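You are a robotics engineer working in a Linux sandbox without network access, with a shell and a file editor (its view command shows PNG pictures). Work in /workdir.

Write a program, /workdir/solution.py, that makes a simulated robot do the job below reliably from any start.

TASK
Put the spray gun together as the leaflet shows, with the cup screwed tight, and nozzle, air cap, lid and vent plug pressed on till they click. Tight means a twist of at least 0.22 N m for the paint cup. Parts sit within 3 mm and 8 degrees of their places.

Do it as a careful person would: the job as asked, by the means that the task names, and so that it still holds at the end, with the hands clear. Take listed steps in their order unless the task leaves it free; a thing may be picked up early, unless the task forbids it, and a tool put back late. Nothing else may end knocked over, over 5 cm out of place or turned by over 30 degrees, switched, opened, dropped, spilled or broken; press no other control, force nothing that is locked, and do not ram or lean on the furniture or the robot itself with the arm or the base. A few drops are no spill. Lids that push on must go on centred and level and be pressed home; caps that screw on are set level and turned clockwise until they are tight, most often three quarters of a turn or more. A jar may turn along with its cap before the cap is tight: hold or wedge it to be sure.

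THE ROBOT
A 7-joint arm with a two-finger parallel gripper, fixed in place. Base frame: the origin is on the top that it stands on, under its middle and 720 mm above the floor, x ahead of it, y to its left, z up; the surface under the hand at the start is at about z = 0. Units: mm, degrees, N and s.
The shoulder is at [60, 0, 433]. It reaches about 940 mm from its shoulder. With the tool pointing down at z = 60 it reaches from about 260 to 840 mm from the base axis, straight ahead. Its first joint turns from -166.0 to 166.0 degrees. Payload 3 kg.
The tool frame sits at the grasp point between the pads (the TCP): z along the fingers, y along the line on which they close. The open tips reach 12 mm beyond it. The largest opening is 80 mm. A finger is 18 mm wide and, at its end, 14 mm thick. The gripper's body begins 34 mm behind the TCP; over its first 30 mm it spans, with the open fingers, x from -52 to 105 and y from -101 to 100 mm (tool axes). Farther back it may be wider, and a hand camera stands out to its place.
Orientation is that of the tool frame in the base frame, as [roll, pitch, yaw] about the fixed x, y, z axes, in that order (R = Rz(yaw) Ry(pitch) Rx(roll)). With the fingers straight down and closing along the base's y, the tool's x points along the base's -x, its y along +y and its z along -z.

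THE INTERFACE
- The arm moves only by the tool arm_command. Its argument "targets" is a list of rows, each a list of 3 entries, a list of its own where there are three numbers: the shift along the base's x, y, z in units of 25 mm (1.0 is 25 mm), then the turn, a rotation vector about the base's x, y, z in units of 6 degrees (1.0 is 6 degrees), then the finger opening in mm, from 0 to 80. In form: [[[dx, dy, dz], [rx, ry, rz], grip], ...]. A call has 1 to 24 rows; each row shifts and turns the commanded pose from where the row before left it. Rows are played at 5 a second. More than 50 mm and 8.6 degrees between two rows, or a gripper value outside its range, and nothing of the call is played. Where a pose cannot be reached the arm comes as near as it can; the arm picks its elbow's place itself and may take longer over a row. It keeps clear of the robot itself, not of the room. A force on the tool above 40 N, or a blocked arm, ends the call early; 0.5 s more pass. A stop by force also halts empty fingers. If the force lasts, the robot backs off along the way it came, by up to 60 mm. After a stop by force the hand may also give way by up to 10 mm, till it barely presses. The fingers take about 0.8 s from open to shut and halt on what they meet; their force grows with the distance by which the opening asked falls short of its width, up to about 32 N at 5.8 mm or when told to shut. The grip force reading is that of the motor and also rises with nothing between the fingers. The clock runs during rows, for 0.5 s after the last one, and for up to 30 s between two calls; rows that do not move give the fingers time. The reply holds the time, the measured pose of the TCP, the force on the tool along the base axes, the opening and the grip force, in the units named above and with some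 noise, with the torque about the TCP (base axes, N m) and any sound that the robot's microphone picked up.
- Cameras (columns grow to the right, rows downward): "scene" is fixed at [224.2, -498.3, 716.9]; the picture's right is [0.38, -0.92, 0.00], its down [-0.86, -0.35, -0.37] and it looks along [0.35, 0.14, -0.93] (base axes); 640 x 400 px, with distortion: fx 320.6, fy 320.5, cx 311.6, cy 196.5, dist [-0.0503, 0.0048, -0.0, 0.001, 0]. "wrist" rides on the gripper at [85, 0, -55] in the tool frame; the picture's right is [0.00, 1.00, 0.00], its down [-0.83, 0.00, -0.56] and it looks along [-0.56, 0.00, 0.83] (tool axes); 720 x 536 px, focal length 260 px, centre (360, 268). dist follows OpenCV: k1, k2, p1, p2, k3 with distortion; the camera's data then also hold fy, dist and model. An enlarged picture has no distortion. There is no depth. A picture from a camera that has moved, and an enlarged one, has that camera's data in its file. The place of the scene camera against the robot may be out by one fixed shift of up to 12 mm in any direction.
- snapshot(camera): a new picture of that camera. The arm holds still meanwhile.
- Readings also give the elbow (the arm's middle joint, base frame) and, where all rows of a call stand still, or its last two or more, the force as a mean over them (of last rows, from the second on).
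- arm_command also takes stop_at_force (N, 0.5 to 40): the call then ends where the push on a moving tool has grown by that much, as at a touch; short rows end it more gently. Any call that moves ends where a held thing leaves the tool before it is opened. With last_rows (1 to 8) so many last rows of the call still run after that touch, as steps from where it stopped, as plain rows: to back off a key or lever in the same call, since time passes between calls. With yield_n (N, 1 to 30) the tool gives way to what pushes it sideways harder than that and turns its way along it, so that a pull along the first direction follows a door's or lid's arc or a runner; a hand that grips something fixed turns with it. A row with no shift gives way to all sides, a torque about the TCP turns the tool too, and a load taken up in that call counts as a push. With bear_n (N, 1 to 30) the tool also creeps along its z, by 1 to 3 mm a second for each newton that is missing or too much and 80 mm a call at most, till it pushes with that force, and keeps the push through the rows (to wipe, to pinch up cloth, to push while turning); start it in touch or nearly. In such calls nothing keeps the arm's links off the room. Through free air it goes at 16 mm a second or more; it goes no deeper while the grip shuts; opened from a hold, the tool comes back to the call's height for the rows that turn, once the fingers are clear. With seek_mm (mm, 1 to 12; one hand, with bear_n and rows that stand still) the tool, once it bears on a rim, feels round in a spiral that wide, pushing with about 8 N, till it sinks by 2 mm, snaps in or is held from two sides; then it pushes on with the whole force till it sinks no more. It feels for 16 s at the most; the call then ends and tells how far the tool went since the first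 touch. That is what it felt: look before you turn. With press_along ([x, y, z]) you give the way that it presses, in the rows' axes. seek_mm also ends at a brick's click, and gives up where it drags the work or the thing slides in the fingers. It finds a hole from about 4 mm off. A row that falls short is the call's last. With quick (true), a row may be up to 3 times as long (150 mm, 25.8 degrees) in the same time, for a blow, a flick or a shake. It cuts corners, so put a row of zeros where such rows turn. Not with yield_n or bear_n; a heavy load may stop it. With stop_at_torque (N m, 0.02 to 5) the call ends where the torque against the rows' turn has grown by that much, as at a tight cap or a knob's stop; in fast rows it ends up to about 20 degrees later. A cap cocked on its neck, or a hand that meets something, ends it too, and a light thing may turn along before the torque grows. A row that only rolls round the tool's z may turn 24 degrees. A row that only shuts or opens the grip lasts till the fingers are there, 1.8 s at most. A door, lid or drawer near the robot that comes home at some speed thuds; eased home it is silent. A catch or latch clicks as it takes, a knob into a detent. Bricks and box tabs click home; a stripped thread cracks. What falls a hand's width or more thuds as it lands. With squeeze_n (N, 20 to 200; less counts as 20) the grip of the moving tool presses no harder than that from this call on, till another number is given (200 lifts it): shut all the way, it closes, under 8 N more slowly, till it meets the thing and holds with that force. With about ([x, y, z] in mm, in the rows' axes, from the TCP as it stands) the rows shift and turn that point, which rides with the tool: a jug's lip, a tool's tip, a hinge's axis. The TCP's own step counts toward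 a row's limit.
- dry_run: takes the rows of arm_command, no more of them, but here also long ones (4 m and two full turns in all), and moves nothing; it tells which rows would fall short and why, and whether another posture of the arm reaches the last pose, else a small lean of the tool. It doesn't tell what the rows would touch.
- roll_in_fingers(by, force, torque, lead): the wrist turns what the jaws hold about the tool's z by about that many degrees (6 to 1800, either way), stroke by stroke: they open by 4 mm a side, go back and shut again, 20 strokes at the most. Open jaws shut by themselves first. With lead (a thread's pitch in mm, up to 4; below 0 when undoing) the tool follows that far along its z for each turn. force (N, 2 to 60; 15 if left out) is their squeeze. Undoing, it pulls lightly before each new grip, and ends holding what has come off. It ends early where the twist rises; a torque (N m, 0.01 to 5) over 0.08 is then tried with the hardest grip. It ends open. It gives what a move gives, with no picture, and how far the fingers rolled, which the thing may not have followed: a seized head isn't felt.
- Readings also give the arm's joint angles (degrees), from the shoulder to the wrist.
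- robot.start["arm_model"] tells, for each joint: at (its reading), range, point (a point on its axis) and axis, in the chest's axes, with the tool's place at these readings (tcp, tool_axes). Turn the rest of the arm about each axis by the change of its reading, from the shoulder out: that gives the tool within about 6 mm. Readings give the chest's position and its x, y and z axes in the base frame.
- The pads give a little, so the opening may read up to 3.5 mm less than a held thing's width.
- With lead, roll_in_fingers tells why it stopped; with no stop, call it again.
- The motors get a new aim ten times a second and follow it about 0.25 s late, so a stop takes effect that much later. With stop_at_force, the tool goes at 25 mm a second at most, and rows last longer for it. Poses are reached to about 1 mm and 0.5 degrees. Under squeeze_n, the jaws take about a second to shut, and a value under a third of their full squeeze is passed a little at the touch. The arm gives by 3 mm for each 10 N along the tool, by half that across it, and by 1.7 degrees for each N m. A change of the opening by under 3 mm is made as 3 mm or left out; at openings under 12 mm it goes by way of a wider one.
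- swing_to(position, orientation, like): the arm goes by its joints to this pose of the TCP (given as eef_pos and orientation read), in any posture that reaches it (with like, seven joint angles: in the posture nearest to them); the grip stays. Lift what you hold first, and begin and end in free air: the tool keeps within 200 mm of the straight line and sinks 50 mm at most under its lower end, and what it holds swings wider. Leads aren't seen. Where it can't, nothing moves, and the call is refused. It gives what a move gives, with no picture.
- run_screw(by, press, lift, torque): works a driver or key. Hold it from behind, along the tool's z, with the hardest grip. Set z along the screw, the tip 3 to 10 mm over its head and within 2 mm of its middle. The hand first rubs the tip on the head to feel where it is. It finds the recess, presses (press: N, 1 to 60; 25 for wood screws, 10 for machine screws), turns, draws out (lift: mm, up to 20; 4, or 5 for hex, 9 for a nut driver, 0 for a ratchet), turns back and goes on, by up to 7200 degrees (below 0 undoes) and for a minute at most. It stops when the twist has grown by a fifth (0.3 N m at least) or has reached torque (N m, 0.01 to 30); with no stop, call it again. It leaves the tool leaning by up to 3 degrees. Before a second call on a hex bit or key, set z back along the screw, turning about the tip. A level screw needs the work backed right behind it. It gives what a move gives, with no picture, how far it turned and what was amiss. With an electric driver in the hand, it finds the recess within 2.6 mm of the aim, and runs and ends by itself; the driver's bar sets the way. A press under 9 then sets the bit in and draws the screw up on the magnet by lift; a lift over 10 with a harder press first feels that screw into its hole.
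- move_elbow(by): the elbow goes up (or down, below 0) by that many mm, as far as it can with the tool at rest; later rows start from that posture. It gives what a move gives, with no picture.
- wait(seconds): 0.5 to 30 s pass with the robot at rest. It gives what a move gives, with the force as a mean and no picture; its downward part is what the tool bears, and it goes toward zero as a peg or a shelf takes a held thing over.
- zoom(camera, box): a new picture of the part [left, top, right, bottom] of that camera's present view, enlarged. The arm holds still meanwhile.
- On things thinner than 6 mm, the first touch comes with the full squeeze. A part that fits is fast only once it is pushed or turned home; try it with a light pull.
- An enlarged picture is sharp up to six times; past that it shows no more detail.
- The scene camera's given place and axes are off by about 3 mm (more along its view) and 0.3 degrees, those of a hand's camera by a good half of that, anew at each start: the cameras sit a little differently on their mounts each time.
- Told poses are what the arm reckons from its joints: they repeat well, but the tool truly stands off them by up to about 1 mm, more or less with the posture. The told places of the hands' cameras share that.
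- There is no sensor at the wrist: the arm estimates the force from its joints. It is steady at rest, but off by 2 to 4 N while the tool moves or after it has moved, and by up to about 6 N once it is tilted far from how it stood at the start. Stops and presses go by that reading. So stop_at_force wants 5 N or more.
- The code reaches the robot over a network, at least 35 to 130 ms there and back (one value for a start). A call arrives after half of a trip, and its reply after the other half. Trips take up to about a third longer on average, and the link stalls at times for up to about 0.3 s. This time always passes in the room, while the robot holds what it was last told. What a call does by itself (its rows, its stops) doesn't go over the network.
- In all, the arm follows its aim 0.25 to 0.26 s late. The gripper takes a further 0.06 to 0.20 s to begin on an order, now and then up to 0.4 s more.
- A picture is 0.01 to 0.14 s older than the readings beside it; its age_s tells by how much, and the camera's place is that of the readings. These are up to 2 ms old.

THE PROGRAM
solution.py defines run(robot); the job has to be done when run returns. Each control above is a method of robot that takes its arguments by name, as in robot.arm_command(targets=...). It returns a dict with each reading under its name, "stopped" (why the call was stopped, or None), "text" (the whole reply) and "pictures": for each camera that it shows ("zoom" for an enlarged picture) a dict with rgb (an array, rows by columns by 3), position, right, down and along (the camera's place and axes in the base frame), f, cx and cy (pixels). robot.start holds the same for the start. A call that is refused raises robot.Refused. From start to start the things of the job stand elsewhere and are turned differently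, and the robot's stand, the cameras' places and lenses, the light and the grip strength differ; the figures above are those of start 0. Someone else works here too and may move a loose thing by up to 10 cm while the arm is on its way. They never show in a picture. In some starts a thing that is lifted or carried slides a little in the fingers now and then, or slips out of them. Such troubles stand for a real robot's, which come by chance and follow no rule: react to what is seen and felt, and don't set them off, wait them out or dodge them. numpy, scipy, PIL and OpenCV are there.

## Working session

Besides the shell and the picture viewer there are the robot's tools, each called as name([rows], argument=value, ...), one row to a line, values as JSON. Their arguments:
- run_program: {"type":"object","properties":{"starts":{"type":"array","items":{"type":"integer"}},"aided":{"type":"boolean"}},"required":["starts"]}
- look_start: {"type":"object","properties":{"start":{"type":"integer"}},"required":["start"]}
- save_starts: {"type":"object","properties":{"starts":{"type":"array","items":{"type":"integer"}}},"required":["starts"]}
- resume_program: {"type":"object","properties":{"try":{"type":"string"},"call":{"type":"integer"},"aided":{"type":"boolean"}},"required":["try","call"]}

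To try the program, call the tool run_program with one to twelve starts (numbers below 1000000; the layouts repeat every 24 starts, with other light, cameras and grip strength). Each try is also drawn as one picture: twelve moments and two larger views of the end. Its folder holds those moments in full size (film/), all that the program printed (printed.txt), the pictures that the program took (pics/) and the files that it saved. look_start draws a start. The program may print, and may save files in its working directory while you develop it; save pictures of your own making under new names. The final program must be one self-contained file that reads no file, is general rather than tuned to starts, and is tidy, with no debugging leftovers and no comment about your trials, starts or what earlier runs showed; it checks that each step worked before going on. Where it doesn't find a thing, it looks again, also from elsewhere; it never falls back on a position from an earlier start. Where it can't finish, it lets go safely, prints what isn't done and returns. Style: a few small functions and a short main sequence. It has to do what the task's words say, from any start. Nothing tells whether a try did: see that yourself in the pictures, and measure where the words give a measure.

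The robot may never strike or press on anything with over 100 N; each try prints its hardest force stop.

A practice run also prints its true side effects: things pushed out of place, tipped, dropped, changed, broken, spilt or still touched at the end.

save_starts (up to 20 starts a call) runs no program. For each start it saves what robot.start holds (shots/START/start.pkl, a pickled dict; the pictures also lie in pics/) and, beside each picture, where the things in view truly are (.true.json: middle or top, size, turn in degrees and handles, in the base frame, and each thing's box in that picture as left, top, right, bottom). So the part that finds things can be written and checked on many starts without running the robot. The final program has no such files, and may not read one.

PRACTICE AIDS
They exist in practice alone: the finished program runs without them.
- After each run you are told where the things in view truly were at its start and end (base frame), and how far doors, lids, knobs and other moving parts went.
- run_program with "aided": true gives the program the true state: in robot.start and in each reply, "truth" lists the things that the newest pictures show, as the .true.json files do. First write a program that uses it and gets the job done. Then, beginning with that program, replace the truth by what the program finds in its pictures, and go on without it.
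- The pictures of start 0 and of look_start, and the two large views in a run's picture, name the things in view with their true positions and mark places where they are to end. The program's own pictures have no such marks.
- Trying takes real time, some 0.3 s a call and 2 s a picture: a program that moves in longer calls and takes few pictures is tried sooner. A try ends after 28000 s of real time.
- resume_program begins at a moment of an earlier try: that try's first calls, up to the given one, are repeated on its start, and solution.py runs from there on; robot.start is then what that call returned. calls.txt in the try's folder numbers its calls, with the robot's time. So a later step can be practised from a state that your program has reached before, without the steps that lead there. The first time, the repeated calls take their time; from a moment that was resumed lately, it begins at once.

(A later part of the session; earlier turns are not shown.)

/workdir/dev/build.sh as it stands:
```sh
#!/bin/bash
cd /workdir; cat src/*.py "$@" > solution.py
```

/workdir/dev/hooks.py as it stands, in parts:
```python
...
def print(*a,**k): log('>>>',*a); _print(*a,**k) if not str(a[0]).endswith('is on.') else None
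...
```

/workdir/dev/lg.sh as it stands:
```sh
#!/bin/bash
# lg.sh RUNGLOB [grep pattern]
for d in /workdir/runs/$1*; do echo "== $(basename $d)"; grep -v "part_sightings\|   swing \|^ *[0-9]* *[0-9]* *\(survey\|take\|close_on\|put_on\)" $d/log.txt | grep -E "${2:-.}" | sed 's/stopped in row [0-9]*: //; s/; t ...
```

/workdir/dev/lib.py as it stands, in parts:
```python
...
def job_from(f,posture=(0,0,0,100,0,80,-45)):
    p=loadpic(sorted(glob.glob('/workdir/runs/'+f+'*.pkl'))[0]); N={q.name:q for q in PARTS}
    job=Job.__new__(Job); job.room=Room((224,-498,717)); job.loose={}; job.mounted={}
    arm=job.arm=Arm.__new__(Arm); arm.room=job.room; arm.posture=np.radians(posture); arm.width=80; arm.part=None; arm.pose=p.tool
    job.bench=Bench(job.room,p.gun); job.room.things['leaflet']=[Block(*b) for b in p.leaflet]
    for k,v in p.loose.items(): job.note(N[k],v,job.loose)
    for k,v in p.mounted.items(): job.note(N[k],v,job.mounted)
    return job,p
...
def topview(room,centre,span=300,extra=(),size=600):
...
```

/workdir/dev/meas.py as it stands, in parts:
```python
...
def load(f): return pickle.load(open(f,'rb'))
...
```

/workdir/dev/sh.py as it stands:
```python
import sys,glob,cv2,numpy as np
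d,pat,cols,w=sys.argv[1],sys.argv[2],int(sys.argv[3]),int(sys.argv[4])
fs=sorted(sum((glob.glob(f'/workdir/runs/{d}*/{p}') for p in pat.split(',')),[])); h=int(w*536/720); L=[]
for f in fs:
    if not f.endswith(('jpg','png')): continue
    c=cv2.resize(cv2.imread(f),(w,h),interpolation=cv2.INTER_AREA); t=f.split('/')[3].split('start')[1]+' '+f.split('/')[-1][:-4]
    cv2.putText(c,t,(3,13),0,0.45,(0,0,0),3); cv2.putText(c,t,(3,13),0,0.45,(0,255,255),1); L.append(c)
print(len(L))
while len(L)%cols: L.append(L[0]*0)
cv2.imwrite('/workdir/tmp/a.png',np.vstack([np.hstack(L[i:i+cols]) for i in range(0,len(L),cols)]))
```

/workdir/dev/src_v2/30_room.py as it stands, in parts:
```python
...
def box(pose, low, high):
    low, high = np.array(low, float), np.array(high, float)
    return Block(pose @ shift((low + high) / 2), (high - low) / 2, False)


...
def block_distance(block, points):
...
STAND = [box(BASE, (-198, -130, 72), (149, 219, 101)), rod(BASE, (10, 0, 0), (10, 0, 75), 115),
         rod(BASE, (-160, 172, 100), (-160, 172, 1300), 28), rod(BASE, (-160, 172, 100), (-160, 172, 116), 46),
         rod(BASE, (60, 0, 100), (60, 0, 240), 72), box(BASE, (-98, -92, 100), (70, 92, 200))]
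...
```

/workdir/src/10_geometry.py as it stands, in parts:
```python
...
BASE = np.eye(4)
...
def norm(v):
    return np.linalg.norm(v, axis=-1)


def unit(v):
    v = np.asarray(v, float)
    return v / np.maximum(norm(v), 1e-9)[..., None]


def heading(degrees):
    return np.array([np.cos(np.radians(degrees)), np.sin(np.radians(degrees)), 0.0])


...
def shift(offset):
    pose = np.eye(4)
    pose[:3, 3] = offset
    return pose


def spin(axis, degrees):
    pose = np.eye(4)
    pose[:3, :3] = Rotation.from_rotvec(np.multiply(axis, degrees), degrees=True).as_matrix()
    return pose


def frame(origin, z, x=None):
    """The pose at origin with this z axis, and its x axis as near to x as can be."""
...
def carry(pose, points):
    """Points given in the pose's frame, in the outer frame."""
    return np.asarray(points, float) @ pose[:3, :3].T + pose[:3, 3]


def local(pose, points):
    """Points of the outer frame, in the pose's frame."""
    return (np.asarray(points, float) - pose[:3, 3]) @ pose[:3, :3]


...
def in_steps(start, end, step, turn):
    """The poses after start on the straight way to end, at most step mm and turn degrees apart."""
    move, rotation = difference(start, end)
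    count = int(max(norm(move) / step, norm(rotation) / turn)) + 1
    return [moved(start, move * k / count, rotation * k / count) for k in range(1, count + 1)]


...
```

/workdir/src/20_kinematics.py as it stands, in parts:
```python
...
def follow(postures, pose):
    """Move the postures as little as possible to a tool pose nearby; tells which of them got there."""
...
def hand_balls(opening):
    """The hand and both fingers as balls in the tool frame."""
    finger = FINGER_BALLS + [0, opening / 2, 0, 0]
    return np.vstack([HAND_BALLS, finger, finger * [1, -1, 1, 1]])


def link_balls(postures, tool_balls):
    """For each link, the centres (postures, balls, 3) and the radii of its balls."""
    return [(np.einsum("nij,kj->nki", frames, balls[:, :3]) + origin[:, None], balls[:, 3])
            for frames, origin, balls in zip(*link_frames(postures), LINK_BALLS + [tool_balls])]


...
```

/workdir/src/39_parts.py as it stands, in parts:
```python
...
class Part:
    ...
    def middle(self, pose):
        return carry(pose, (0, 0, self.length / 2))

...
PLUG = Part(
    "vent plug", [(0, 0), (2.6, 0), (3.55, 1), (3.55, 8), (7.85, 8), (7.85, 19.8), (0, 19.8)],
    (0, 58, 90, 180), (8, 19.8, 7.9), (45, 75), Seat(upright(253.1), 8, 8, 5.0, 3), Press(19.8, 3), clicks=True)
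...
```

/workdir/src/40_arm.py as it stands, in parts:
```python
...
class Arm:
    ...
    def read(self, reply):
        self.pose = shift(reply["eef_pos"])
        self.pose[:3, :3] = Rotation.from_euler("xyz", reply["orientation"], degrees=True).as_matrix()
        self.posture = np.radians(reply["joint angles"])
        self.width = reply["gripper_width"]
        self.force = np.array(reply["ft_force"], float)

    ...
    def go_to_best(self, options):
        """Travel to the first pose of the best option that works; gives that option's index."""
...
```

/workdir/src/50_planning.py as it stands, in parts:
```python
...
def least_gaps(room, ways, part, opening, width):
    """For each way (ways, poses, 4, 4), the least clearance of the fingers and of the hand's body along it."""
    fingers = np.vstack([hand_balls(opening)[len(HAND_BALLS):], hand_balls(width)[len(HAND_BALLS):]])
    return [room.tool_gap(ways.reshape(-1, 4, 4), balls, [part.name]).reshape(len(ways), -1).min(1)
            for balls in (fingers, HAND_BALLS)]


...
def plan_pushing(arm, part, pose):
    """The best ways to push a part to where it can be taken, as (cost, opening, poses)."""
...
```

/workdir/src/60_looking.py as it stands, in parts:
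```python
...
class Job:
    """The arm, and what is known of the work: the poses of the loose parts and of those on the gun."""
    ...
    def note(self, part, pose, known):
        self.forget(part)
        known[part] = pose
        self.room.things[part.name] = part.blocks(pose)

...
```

View /workdir/tmp/a.png

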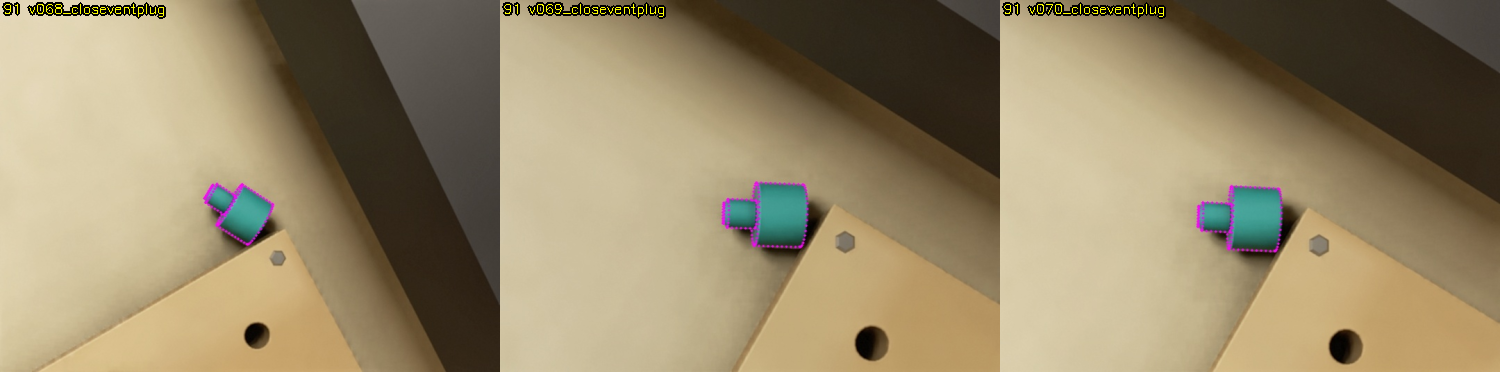

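```bash
cd /workdir; cat > dev/probe.py <<'E'

def run(robot):
    import pickle
    job=Job(robot); arm=job.arm; out=[]
    job.room.things['safe']=[box(BASE,(170,-900,0),(1200,900,150))]
    first=True
    for az in (-60,-20,15,45):
      for z in (260,):
        for yaw,tilt in ((0,-30),(90,0),(180,30),(0,0)):
            d=heading(az)
            pose=frame(np.array([60,0,0])+330*d+z*Z,-Z,carry(spin(Z,yaw),-d))@spin(Y,-tilt)
            try: arm.go_to_best([(0,[pose])])
            except Trouble as e: print('skip',az,z,yaw,tilt,e); continue
            for dz in (0,-60,-120,-160,-200):
                rows=[[[0,0,dz/25],[0,0,0],80]]+[[(-d*80/25).tolist(),[0,0,0],80]]+[[(-d*8/25).tolist(),[0,0,0],80]]*22
                r=robot.dry_run(targets=rows)
                if first: print({k:v for k,v in r.items() if k!='pictures'}); first=False
                out.append(dict(az=az,dz=dz,yaw=yaw,tilt=tilt,pose=arm.pose,q=arm.posture,text=r['text'],rows=rows))
    r=robot.dry_run(targets=[[[0,0,1],[0,0,0],80]]); print({k:v for k,v in r.items() if k!='pictures'})
    pickle.dump(out,open('probe.pkl','wb'))
E
dev/build.sh dev/probe.py
```

```text
(no output)
```

run_program(starts=[0])

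```text
start 0: the program ran to its end; ended at 60 s after 97 calls; force stops 0; side effects: none; picture: runs/033_start0/film.png
truly, at the start (base frame, mm): paint strainer middle [429.0, -421.0, 19.0], turned -170.0 degrees; cup seal middle [756.0, -261.0, 21.0], turned -162.0 degrees; cup sieve middle [350.0, -178.0, 16.0], turned 41.0 degrees; fluid nozzle middle [237.0, -277.0, 28.0], turned -90.0 degrees; air cap middle [161.0, -278.0, 35.0], turned 0.0 degrees; paint cup middle [479.0, -192.0, 24.0], turned -36.0 degrees; cup lid middle [88.0, -389.0, 18.0], turned -118.0 degrees; vent plug middle [508.0, -394.0, 8.0], turned -63.0 degrees; spray gun leaflet middle [399.0, -564.0, 133.0], turned 178.0 degrees
truly, at the end (base frame, mm): paint strainer middle [429.0, -421.0, 19.0], turned -170.0 degrees; cup seal middle [756.0, -261.0, 21.0], turned -162.0 degrees; cup sieve middle [350.0, -178.0, 16.0], turned 41.0 degrees; fluid nozzle middle [237.0, -277.0, 28.0], turned -90.0 degrees; air cap middle [161.0, -278.0, 35.0], turned 0.0 degrees; paint cup middle [479.0, -192.0, 24.0], turned -36.0 degrees; cup lid middle [88.0, -389.0, 18.0], turned -118.0 degrees; vent plug middle [508.0, -394.0, 8.0], turned -63.0 degrees
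{'stopped': None, 'text': 'would fall short: row 17, 18, 19, 20, 21, 22, 23, 24 (row 17: joint 2, 4 at its end (1 is at the shoulder); short by 5.0 mm and 0.0 degrees; no clear posture reaches the last pose from here; it does with the tool turned by [26.0, 15.0, 0.0] degrees about the base axes)', 'would fall short': 'row 17, 18, 19, 20, 21, 22, 23, 24 (row 17: joint 2, 4 at its end (1 is at the shoulder); short by 5.0 mm and 0.0 degrees; no clear posture reaches the last pose from here; it does with the tool turned by [26.0, 15.0, 0.0] degrees about the base axes)'}
{'stopped': None, 'text': 'every row is in reach', 'every row is in reach': ''}
```

```bash
cd /workdir; export OMP_NUM_THREADS=1 OPENBLAS_NUM_THREADS=1
cat > tmp/c2.py <<'E'
exec(open('/workdir/dev/lib.py').read())
import re
for o in pickle.load(open('/workdir/runs/033_start0/probe.pkl','rb')):
    m=re.search(r'\(row (\d+): (.*?); short by (\S+)',o['text'])
    if not m: print(o['az'],o['yaw'],o['tilt'],o['dz'],'ok'); continue
    k=int(m.group(1)); sh=float(m.group(3))
    if 'body' not in m.group(2) and 'itself' not in m.group(2): print(o['az'],o['yaw'],o['tilt'],o['dz'],m.group(2)[:30]); continue
    R=np.array([r[0] for r in o['rows']])*25; end=R[:k].sum(0)-unit(R[k-1])*sh
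    tool=shift(end)@o['pose']; q=o['q'][None]
    for P in in_steps(o['pose'],shift(R[0])@o['pose'],10,5)+in_steps(shift(R[0])@o['pose'],tool,10,5): q=follow(q,P)[0]
    links=link_balls(q,hand_balls(80)); s=[]
    for kk in range(3,7):
        c,r=links[kk]
        for j,b in enumerate(STAND):
            d=block_distance(b,c[0])-r
            if d.min()<45: s.append('L%d-S%d %.0f %s'%(kk,j,d.min(),c[0][d.argmin()].round()))
    for a in range(3):
        for b in range(4,7):
            d=norm(links[a][0][0][:,None]-links[b][0][0][None])-links[a][1][:,None]-links[b][1]
            if d.min()<45: s.append('L%d-L%d %.0f'%(a,b,d.min()))
    print(o['az'],o['yaw'],o['tilt'],o['dz'],'row',k,m.group(2)[:40],tool[:3,3].round(),s)
E
python3 tmp/c2.py | grep -v "joint" | cut -c1-230
```

```text
-60 0 -30 -160 row 15 the arm would meet the robot's body [ 135. -130.  100.] ['L6-S0 8 [  93. -138.   94.]', 'L6-S4 11 [117. -85. 199.]', 'L6-S5 15 [105. -92. 199.]', 'L0-L6 32']
-60 0 -30 -200 row 15 the arm would meet the robot's body [ 137. -134.   60.] ['L6-S0 -5 [ 152. -132.  101.]', 'L6-S4 15 [119. -89. 159.]', 'L6-S5 17 [107. -96. 159.]']
-60 90 0 -120 row 10 the arm would meet the robot's body [ 157. -167.  140.] ['L6-S0 27 [ 137. -116.  128.]', 'L6-S4 13 [110. -87. 245.]', 'L6-S5 17 [ 95. -92. 179.]', 'L0-L4 22', 'L0-L5 41', 'L0-L6 25', 'L1-L4 39']
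-60 90 0 -160 row 8 the arm would meet the robot's body [ 166. -183.  100.] ['L6-S0 1 [ 146. -131.  100.]', 'L6-S4 31 [ 119. -103.  205.]', 'L6-S5 29 [ 104. -108.  139.]']
-60 90 0 -200 row 2 the arm would meet the robot's body [ 188. -222.   60.] ['L6-S0 -3 [ 154. -131.   99.]']
-60 180 30 0 row 15 the arm would meet the robot's body [ 135. -130.  260.] []
-60 180 30 -60 row 13 the arm would meet the robot's body [ 144. -146.  200.] []
-60 180 30 -160 row 16 the arm would meet the robot's body [ 131. -123.  100.] ['L6-S0 1 [  89. -131.   94.]', 'L6-S1 42 [  89. -131.   94.]', 'L6-S5 39 [ 111. -116.  166.]']
-60 180 30 -200 row 15 the arm would meet the robot's body [ 136. -133.   60.] ['L6-S0 -6 [ 151. -131.  101.]']
-60 0 0 -160 row 9 the arm would meet the robot's body [ 162. -176.  100.] ['L6-S0 41 [ 166. -156.  139.]', 'L6-S4 21 [ 110. -101.  162.]', 'L6-S5 21 [ 110. -101.  162.]']
-60 0 0 -200 row 10 the arm would meet the robot's body [ 157. -168.   60.] ['L6-S0 1 [106. -93. 122.]', 'L6-S1 30 [106. -93. 122.]', 'L6-S4 12 [106. -93. 122.]', 'L6-S5 16 [106. -93. 122.]']
-20 0 -30 -120 row 17 the arm would meet the robot's body [188. -47. 140.] ['L6-S0 32 [166. -96. 128.]', 'L6-S4 -4 [145. -24. 239.]', 'L0-L6 9', 'L1-L4 32', 'L1-L5 42']
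-20 0 -30 -160 row 15 the arm would meet the robot's body [205. -53. 100.] ['L6-S0 25 [174. -99.  94.]', 'L6-S4 15 [163. -30. 199.]', 'L0-L6 36']
-20 0 -30 -200 row 14 the arm would meet the robot's body [209. -55.  60.] ['L6-S0 29 [ 182. -147.  101.]', 'L6-S4 19 [167. -32. 159.]']
-20 90 0 -120 row 9 the arm would meet the robot's body [248. -69. 140.] ['L6-S4 20 [161. -37. 245.]', 'L0-L6 31']
-20 90 0 -160 row 9 the arm would meet the robot's body [250. -70. 100.] ['L6-S0 31 [155. -52. 139.]', 'L6-S4 22 [164. -38. 205.]', 'L0-L6 41']
-20 90 0 -200 row 9 the arm would meet the robot's body [251. -70.  60.] ['L6-S0 -1 [156. -52.  99.]', 'L6-S1 38 [156. -52.  99.]', 'L6-S4 23 [165. -38. 165.]']
-20 180 30 0 row 15 the arm would meet the robot's body [201. -51. 260.] []
-20 180 30 -60 row 13 the arm would meet the robot's body [219. -57. 200.] []
-20 180 30 -160 row 17 the arm would meet the robot's body [192. -48. 100.] ['L6-S0 12 [161. -94.  94.]', 'L6-S4 45 [177. -43. 167.]', 'L1-L4 41']
-20 180 30 -200 row 19 the arm would meet the robot's body [176. -42.  60.] ['L4-S4 32 [191. -12. 296.]', 'L5-S4 44 [194. -90. 279.]', 'L6-S0 -4 [ 153. -121.  101.]', 'L6-S1 43 [149. -75.  54.]', 'L6-S4 27 [161. -36. 127.]', 'L0-L
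-20 0 0 -120 row 9 the arm would meet the robot's body [248. -68. 140.] ['L6-S4 17 [164. -31. 202.]', 'L0-L6 36', 'L1-L5 34']
-20 0 0 -160 row 8 the arm would meet the robot's body [256. -71. 100.] ['L6-S0 44 [168. -47. 162.]', 'L6-S4 26 [173. -34. 162.]']
-20 0 0 -200 row 9 the arm would meet the robot's body [248. -68.  60.] ['L6-S0 3 [160. -44. 122.]', 'L6-S1 42 [160. -44. 122.]', 'L6-S4 17 [164. -31. 122.]']
15 0 -30 0 row 12 the arm would meet the robot's body [229.  46. 260.] []
15 0 -30 -60 row 14 the arm would meet the robot's body [212.  41. 200.] ['L0-L6 32']
15 0 -30 -120 row 17 the arm would meet the robot's body [196.  37. 140.] ['L6-S0 38 [168.  85. 134.]', 'L6-S4 1 [151.  18. 239.]', 'L0-L6 13', 'L1-L4 39']
15 0 -30 -160 row 14 the arm would meet the robot's body [214.  42. 100.] ['L6-S0 38 [187.  90.  94.]', 'L6-S4 20 [169.  23. 199.]', 'L0-L6 40']
15 0 -30 -200 row 14 the arm would meet the robot's body [218.  43.  60.] ['L6-S0 41 [198. 137. 101.]', 'L6-S4 24 [173.  24. 159.]']
15 90 0 0 row 2 the arm would meet the robot's body [334.  74. 260.] ['L3-S2 28 [-58. 127. 710.]']
15 90 0 -120 row 9 the arm would meet the robot's body [256.  53. 140.] ['L6-S4 23 [167.  29. 245.]', 'L0-L6 35']
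15 90 0 -160 row 8 the arm would meet the robot's body [259.  54. 100.] ['L6-S0 33 [162.  44. 139.]', 'L6-S4 26 [170.  30. 205.]', 'L0-L6 44']
15 90 0 -200 row 8 the arm would meet the robot's body [260.  54.  60.] ['L6-S0 6 [163.  44.  99.]', 'L6-S1 43 [163.  44.  99.]', 'L6-S4 27 [171.  30. 165.]']
15 180 30 0 row 15 the arm would meet the robot's body [205.  38. 260.] []
15 180 30 -60 row 13 the arm would meet the robot's body [223.  43. 200.] []
15 180 30 -160 row 17 the arm would meet the robot's body [196.  36. 100.] ['L6-S0 20 [169.  85.  94.]', 'L1-L4 42']
15 180 30 -200 row 20 the arm would meet the robot's body [172.  30.  60.] ['L4-S4 28 [169.  62. 296.]', 'L5-S4 40 [218.   1. 278.]', 'L6-S0 -4 [153. 124. 101.]', 'L6-S1 38 [148.  65.  54.]', 'L6-S4 21 [157.  26. 127.]', 'L0-L4 18
15 0 0 0 row 2 the arm would meet the robot's body [339.  75. 260.] ['L3-S2 18 [-60. 157. 693.]']
15 0 0 -120 row 9 the arm would meet the robot's body [257.  53. 140.] ['L6-S4 21 [171.  22. 202.]', 'L0-L6 40', 'L1-L5 39']
15 0 0 -160 row 7 the arm would meet the robot's body [265.  55. 100.] ['L6-S4 30 [180.  25. 162.]']
15 0 0 -200 row 9 the arm would meet the robot's body [257.  53.  60.] ['L6-S0 8 [167.  36. 122.]', 'L6-S4 21 [171.  22. 122.]']
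45 0 -30 0 row 13 the arm would meet the robot's body [179. 119. 260.] []
45 0 -30 -60 row 13 the arm would meet the robot's body [180. 120. 200.] ['L0-L6 44']
45 0 -30 -120 row 15 the arm would meet the robot's body [166. 107. 140.] ['L6-S0 24 [129. 146. 125.]', 'L6-S4 11 [137.  68. 240.]', 'L0-L6 23']
45 0 -30 -160 row 10 the arm would meet the robot's body [197. 137. 100.] ['L6-S0 -0 [149. 166.  94.]']
45 0 -30 -200 row 8 the arm would meet the robot's body [208. 148.  60.] ['L6-S0 -6 [144. 220. 102.]']
45 90 0 0 row 2 the arm would meet the robot's body [254. 194. 260.] ['L0-L4 25']
45 90 0 -60 row 2 the arm would meet the robot's body [258. 198. 200.] ['L0-L4 9', 'L0-L5 44']
45 90 0 -120 row 8 the arm would meet the robot's body [205. 145. 140.] ['L6-S0 29 [161. 113. 128.]', 'L6-S4 26 [140.  80. 245.]', 'L0-L4 24', 'L0-L6 37', 'L1-L4 38']
45 90 0 -160 row 8 the arm would meet the robot's body [207. 147. 100.] ['L6-S0 14 [163. 115.  88.]', 'L6-S4 28 [142.  82. 205.]']
45 90 0 -200 row 4 the arm would meet the robot's body [228. 168.  60.] ['L6-S0 -8 [149. 111.  99.]']
45 180 30 0 row 15 the arm would meet the robot's body [167. 107. 260.] []
45 180 30 -60 row 13 the arm would meet the robot's body [180. 120. 200.] []
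45 180 30 -160 row 10 the arm would meet the robot's body [197. 137. 100.] ['L6-S0 0 [149. 166.  94.]']
45 180 30 -200 row 8 the arm would meet the robot's body [209. 149.  60.] ['L6-S0 -6 [145. 221. 102.]']
45 0 0 0 row 2 the arm would meet the robot's body [255. 195. 260.] []
45 0 0 -60 row 2 the arm would meet the robot's body [251. 191. 200.] ['L1-L5 40']
45 0 0 -120 row 8 the arm would meet the robot's body [205. 146. 140.] ['L6-S0 30 [161. 178. 128.]', 'L6-S4 23 [146.  76. 202.]', 'L0-L4 34', 'L0-L6 42', 'L1-L4 37']
45 0 0 -160 row 7 the arm would meet the robot's body [212. 152. 100.] ['L6-S0 18 [170. 188. 114.]', 'L6-S4 32 [152.  83. 162.]']
45 0 0 -200 row 5 the arm would meet the robot's body [224. 164.  60.] ['L6-S0 -6 [145. 221.  99.]']
```

```bash
cd /workdir; export OMP_NUM_THREADS=1 OPENBLAS_NUM_THREADS=1; grep -c "out of reach, appr" runs/0[23]*/log.txt | grep -v ":0"; cat > tmp/c3.py <<'E'
exec(open('/workdir/dev/lib.py').read())
job,p=job_from('032_start91/v068'); G=job.bench.gun
pose=p.items[0]; job.note(PLUG,pose,job.loose)
print('plug',local(G,PLUG.middle(pose)),pose[:3,2]@G[:3,:3])
t=time.time(); P=plan_pushing(job.arm,PLUG,pose); print(time.time()-t)
for c,o,poses in P[:8]:
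    s,e=poses[1],poses[3]
    h=hand_balls(o); tips=local(G,carry(s,h[h[:,3]==0][:,:3])); 
    print('%.1f'%c,o,local(G,s[:3,3]),'move',(e-s)[:3,3]@G[:3,:3],'z',s[:3,2]@G[:3,:3],'y',s[:3,1]@G[:3,:3],least_gaps(job.room,np.array([poses]),PLUG,o,o))
c,o,poses=P[0]; h=hand_balls(o); s=poses[1]
ims=[topview(job.room,PLUG.middle(pose),160,[(carry(s,h[h[:,3]==0][:,:3]),(255,0,0)),(carry(poses[3],h[h[:,3]==0][:,:3]),(0,160,0))])]
cv2.imwrite('/workdir/tmp/a.png',np.hstack(ims))
E
python3 tmp/c3.py; dev/lg.sh 030_start19 'push_clear|best_sighting|stop_at_force|choose_taking' 150 | grep -A40 -m1 push_clear | head -50
```

```text
runs/032_start86/log.txt:4
runs/032_start87/log.txt:13
plug [-340.9   -93.34    7.95] [-0.49  0.87  0.01]
0.6643803119659424
-9.2 80 [-357.86 -127.     24.5 ] move [ 85.02 -84.68   0.  ] z [-0.67 -0.   -0.74] y [-0.  1. -0.] [array([1.36]), array([2.25])]
-4.7 80 [-357.86 -127.     24.5 ] move [ 56.68 -56.46   0.  ] z [-0.67 -0.   -0.74] y [-0.  1. -0.] [array([1.36]), array([2.25])]
 785 1192 push_clear vent plug
 791 1206 . {'stop_at_force': 8} at [-341.23 -105.59 24.9 ] F [-0.01 2.3 1.6 ] w 0.0 FSTOP []
 795 1210 best_sighting v193_closeventplug 0.4s
 798 1219 best_sighting v194_closeventplug 0.3s
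 798 1219 push_clear vent plug
 802 1229 . {'stop_at_force': 8} at [-338.95 -99.18 25.5 ] F [0.9 1.4 -0.5] w 0.0 FSTOP []
 806 1233 best_sighting v195_closeventplug 0.3s
 809 1242 best_sighting v196_closeventplug 0.4s
 809 1242 push_clear vent plug
 813 1252 . {'stop_at_force': 8} at [-330.34 -101.45 25.3 ] F [1.4 1. 3.3] w 0.0 FSTOP []
 817 1256 best_sighting v197_closeventplug 0.4s
 820 1265 best_sighting v198_closeventplug 0.3s
 820 1265 push_clear vent plug
 824 1275 . {'stop_at_force': 8} at [-326.54 -102.34 24.4 ] F [0.39 3. 1.6 ] w 0.0 FSTOP []
 828 1279 best_sighting v199_closeventplug 0.3s
 831 1289 best_sighting v200_closeventplug 0.3s
 831 1289 push_clear vent plug
 835 1298 . {'stop_at_force': 8} at [-314.95 -100.6 24.9 ] F [0.09 2. 2.4 ] w 0.0 FSTOP []
 839 1302 best_sighting v201_closeventplug 0.4s
 842 1315 best_sighting v202_closeventplug 0.3s
 842 1315 push_clear vent plug
 846 1324 . {'stop_at_force': 8} at [-305.13 -105.47 26.3 ] F [1.8 1.31 1.6 ] w 0.0 FSTOP []
 850 1329 best_sighting v203_closeventplug 0.4s
 853 1346 best_sighting v204_closeventplug 0.4s
 853 1346 push_clear vent plug
 859 1360 . {'stop_at_force': 8} at [-296.24 -103.44 24.4 ] F [-0.71 2.7 2.1 ] w 0.0 FSTOP []
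 864 1366 best_sighting v205_closeventplug 0.3s
 864 1366 choose_taking vent plug MOVE c10.6 lean 60 tilt 29 open 64 held [7.68 0. 13.41] at [-284. -107. 8.] 4.6s
 868 1375 best_sighting v206_closeventplug 0.3s
 884 1398 . {'stop_at_force': 6} at [-62.32 -198.66 16.1 ] F [0.8 0.2 3.8] w 14.8 FSTOP []
 891 1406 best_sighting v209_closeventplug 0.3s
 891 1406 choose_taking vent plug direct c4.7 lean 52 tilt 37 open 12 held [10.35 0. 18.7 ] at [-60. -200. 8.] 0.3s
 895 1412 best_sighting v210_closeventplug 0.3s
 922 1445 . {'stop_at_force': 8} at [3.75 -7.84 279.5 ] F [-2.4 -0.11 4.8 ] w 14.8 FSTOP []
 923 1448 . {'stop_at_force': 15} at [3.65 -8.04 276.9 ] F [-2.5 -0.31 6.1 ] w 14.8 FSTOP []
 940 1472 . {'stop_at_force': 7} at [1.42 0.15 292.1 ] F [0.6 0.7 3. ] w 2.6 FSTOP []
 941 1477 . {'stop_at_force': 24} at [2.13 -2.75 285.5 ] F [0.4 1.5 1.5] w 2.6 FSTOP ['heard: snap']
```

View /workdir/tmp/a.png

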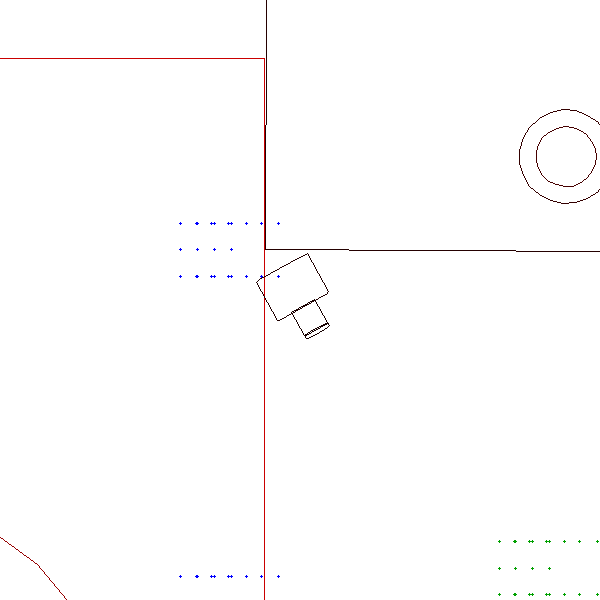

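```bash
cd /workdir; dev/lg.sh 032_start84 . 200 | grep -A62 "sieve is on" | grep -v "best_sighting\|look_at_seat"; dev/lg.sh 032_start85 'passed its limit|left the tool|Trouble' 250
```

```text
 318 517 >>> The sieve is on.
 318 517 choose_taking lid direct c1.9 lean 0 tilt 1 open 12 held [-0. 0. 12.82] at [70. -201. 18.] 1.3s
 322 523 look_before_taking [0.36 -0.39 -0. 0.83 -0.69 0.02] 0.81 0.81 err [0.28 -0.07 0.07] v058_prelid 2.0s
 336 539 look_in_hand True [-0.68 0.11 0.25 -0.05 -1.04 -0. ] 0.75 0.75 w 55.6 err [-0.1 0.93 -0.49] v059_handlid 0.9s
 336 539 REFUSED [36.1 2.1 -1.9 151.9 0. 27. -14.1] [408.3 236.6 228.7] {}
 337 539 >>> Trouble with the lid: it is not in the fingers.
 337 539 get_clear
 341 546 look_on_gun None 0.29 col 0.03 tilt -1.0 [53.74 -108.15 -226.05] v060_onlid 1.7s
 344 551 identify v061_survey [] 0.6s
 344 551 choose_taking lid direct c6.8 lean 75 tilt 53 open 12 held [10.33 0. 9.07] at [53. -109. 18.] 0.6s
 350 561 look_before_taking [-1.1 -0.71 -0. -0.41 -0.68 0.75] 0.60 0.60 err [-1.25 0.22 0.37] v063_prelid 1.9s
 364 577 look_in_hand True [-0.13 0.87 -0.05 -0.14 0.41 0.29] 0.53 0.53 w 54.9 err [-0.86 0.44 -0.21] v064_handlid 0.9s
 364 577 REFUSED [98.9 34.4 -62.9 156. -40.6 -9.9 -56. ] [417.7 219. 158.3] {}
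 365 577 >>> Trouble with the lid: it is not in the fingers.
 365 577 get_clear
 371 589 look_on_gun None 0.30 col 0.00 tilt -1.0 [-13.22 -227.78 -225.05] v065_onlid 1.6s
 374 594 identify v066_survey [] 1.3s
 374 594 choose_taking lid direct c1.9 lean -0 tilt 1 open 12 held [0. 0. 12.82] at [-14. -230. 18.] 0.1s
 377 599 look_before_taking [-0.2 -1.88 0. 0.1 0.59 0.01] 0.84 0.84 err [-1.41 0.04 0.02] v068_prelid 1.9s
 388 612 REFUSED [43.3 39.5 1.7 134.9 -16.1 5.4 -109.6] [375.4 348.9 43.2] {}
 389 612 >>> Trouble with the lid: it is not in the fingers.
 389 612 get_clear
 393 618 identify v069_survey [] 0.8s
 393 618 choose_taking lid direct c1.7 lean 0 tilt 0 open 12 held [0. 0. 12.82] at [-11. -230. 18.] 0.2s
 397 624 look_before_taking [-0.26 -0.65 0. 0.15 0.44 0.01] 0.83 0.83 err [-1.43 -0.46 0.05] v071_prelid 1.9s
 411 639 look_in_hand True [-0.08 0.53 -0.22 0.1 -0.28 0. ] 0.78 0.78 w 55.9 err [-0.99 0.36 -0.13] v072_handlid 0.7s
 412 644 carry 16 top 296 [30. 4. -9. 136. 0. 40. -144.] off [-3. -0. 3. -0. -1. 0. 0.]
 415 646 look_in_hand True [0.26 0.09 -0.04 -0.01 -0.19 0.1 ] 0.75 0.75 w 55.9 err [-0.84 0.3 0.51] v073_handlid 0.9s
 423 656 . {'stop_at_force': 8} at [-0.34 -0.77 246.9 ] F [0.78 -0.63 1.8 ] w 55.9 FSTOP []
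 424 661 . {'stop_at_force': 15} at [-0.2 -0.77 239.1 ] F [0.71 -3.68 1.4 ] w 55.9 FSTOP []
 426 662 look_on_gun [-0.11 -0.09 0.9 ] 0.76 col 0.81 HELD tilt 0.1 [-0.2 0.64 0.95] v076_onlid 1.6s
 426 662 feel_in True 1.6s
 431 668 look_on_gun [-0.09 -0.09 0.86] 0.87 col 0.70 tilt 0.1 [-0.2 0.64 0.95] v077_onlid 0.8s
 440 682 . {'stop_at_force': 7} at [-0.91 -0.21 274.7 ] F [-0.92 -0.78 2.2 ] w 3.9 FSTOP []
 441 686 . {'stop_at_force': 24} at [-0.63 -0.49 273.6 ] F [2.05 -2.05 0.7 ] w 3.9 FSTOP ['heard: snap']
 442 690 . {'stop_at_force': 27} at [-0.77 -0.35 273.6 ] F [0.07 -2.33 1.2 ] w 3.9 FSTOP []
 445 693 press_home True heard: snap 0.3s
 448 695 look_on_gun [0.04 0.01 -0.06] 0.87 col 0.68 tilt 0.2 [-0.2 0.64 -0.05] v078_onlid 0.8s
 448 695 >>> The lid is on.
 448 695 choose_taking vent plug direct c5.4 lean 75 tilt 15 open 12 held [14.59 0. 11.25] at [-259. 78. 8.] 1.4s
 451 705 look_before_taking [-0.18 -1.07 0.01 -0.34 0.12 -0.06] 0.85 0.86 err [-0.46 -0.03 -0.03] v080_preventplug 1.6s
 462 718 look_in_hand True [0.13 0.23 0.1 0.12 -1.01 -0.06] 0.84 0.85 w 14.8 err [-0.23 -0.66 -0.51] v081_handventplug 0.6s
 463 725 carry 19 top 316 [120. 72. -79. 134. -3. 46. 103.] off [0. -0. -0. -0. 0. 0. 0.]
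 466 727 look_in_hand True [0.2 -0.3 0.32 -0.1 -0.5 -0. ] 0.78 0.78 w 14.8 err [-0.32 -0. 1.51] v082_handventplug 0.7s
 475 736 . {'stop_at_force': 8} at [-2.81 -6.5 280. ] F [-0.14 -2.97 -2.2 ] w 14.8 FSTOP []
 476 740 . {'stop_at_force': 15} at [-2.45 -6.71 273. ] F [0.21 -1.34 0.2 ] w 14.8 FSTOP []
 478 740 look_on_gun [0.02 -0.07 1.84] 0.97 col 0.68 HELD tilt 0.6 [-0.2 0.64 2. ] v085_onventplug 1.1s
 478 740 feel_in True 1.1s
 485 750 look_on_gun [0.05 0.06 1.9 ] 0.90 col 0.94 tilt 0.7 [-0.2 0.64 2. ] v086_onventplug 1.0s
== 032_start85
 145 186 >>> Trouble with the strainer: it is not in the fingers.
 262 357 >>> Trouble with the cup: it is not in the fingers.
 368 593 . {} at [0.36 1.81 249. ] F [0.35 -0.36 1.9 ] w 16.8 the force on the tool passed its limit at 40 N []
 388 618 >>> Trouble with the lid: it is not in the fingers.
```

```bash
cd /workdir; dev/lg.sh 032_start85 . 200 | grep -A22 "cup is on" | grep -v "best_sighting"; for d in runs/03[12]_*; do grep -A30 "put_on sieve" $d/log.txt | grep -m1 "look_in_hand" | cut -c1-130;  done | head -0; python3 dev/sh.py 032_start85 'v*onsieve.jpg,v*handsieve.jpg' 2 600
```

```text
 334 542 >>> The cup is on.
 334 542 choose_taking sieve direct c4.6 lean -7 tilt 7 open 12 held [-2.16 0. 34.93] at [91. 43. 16.] 3.5s
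 338 556 look_before_taking [-4.06 -1.84 0.02 -0.58 0.4 0.08] 0.80 0.80 err [0.19 -2.54 -0.06] v066_presieve 1.8s
 352 571 look_in_hand True [-0.43 1.08 -0.34 0.08 -0.21 0.01] 0.77 0.77 w 7.8 err [-0.65 -2.5 0.1 ] v067_handsieve 0.7s
 352 571 SWING with part
 357 579 look_in_hand True [-0.26 -0.11 0.42 -0.15 -0.04 0.08] 0.76 0.76 w 7.8 err [-0.96 -0.89 -0.73] v068_handsieve 0.9s
 359 580 look_at_seat [-0.63 0.33 0.39] 0.70 v069_seatsieve 0.6s
 367 590 look_at_seat [-0.76 0.25 0.23] 0.74 v070_seatsieve 0.5s
 367 590 look_on_gun [-0.33 0.03 -0.93] 0.76 col 1.00 HELD tilt 0.1 [0.06 -0.02 0.1 ] v071_onsieve 1.4s
 367 590 feel_in True 1.4s
 368 593 . {} at [0.36 1.81 249. ] F [0.35 -0.36 1.9 ] w 16.8 the force on the tool passed its limit at 40 N []
 373 598 look_at_seat [0.32 0.5 0.43] 0.69 0.4s
 373 598 look_on_gun [-0.11 -0.08 -1.05] 0.80 col 0.96 tilt 0.4 [1.47 -0.03 0.1 ] v072_onsieve 0.6s
 373 598 >>> The sieve is on.
 373 598 choose_taking lid direct c2.8 lean 0 tilt 1 open 12 held [2. -0. 14.7] at [219. -184. 18.] 2.6s
 376 604 look_before_taking [-3.63 -0.55 0.01 -1.1 -0.25 -0.04] 0.81 0.81 err [0.26 0.07 0.05] v074_prelid 1.9s
 387 618 REFUSED [23.9 71. 4.2 58.8 -3.4 49.7 -72.5] [742.5 343.9 71. ] {}
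 388 618 >>> Trouble with the lid: it is not in the fingers.
 388 618 get_clear
 391 622 identify v075_survey [] 0.9s
 391 622 choose_taking lid direct c3.0 lean -7 tilt 7 open 12 held [-2.41 0. 13.85] at [234. -189. 18.] 3.8s
4
```

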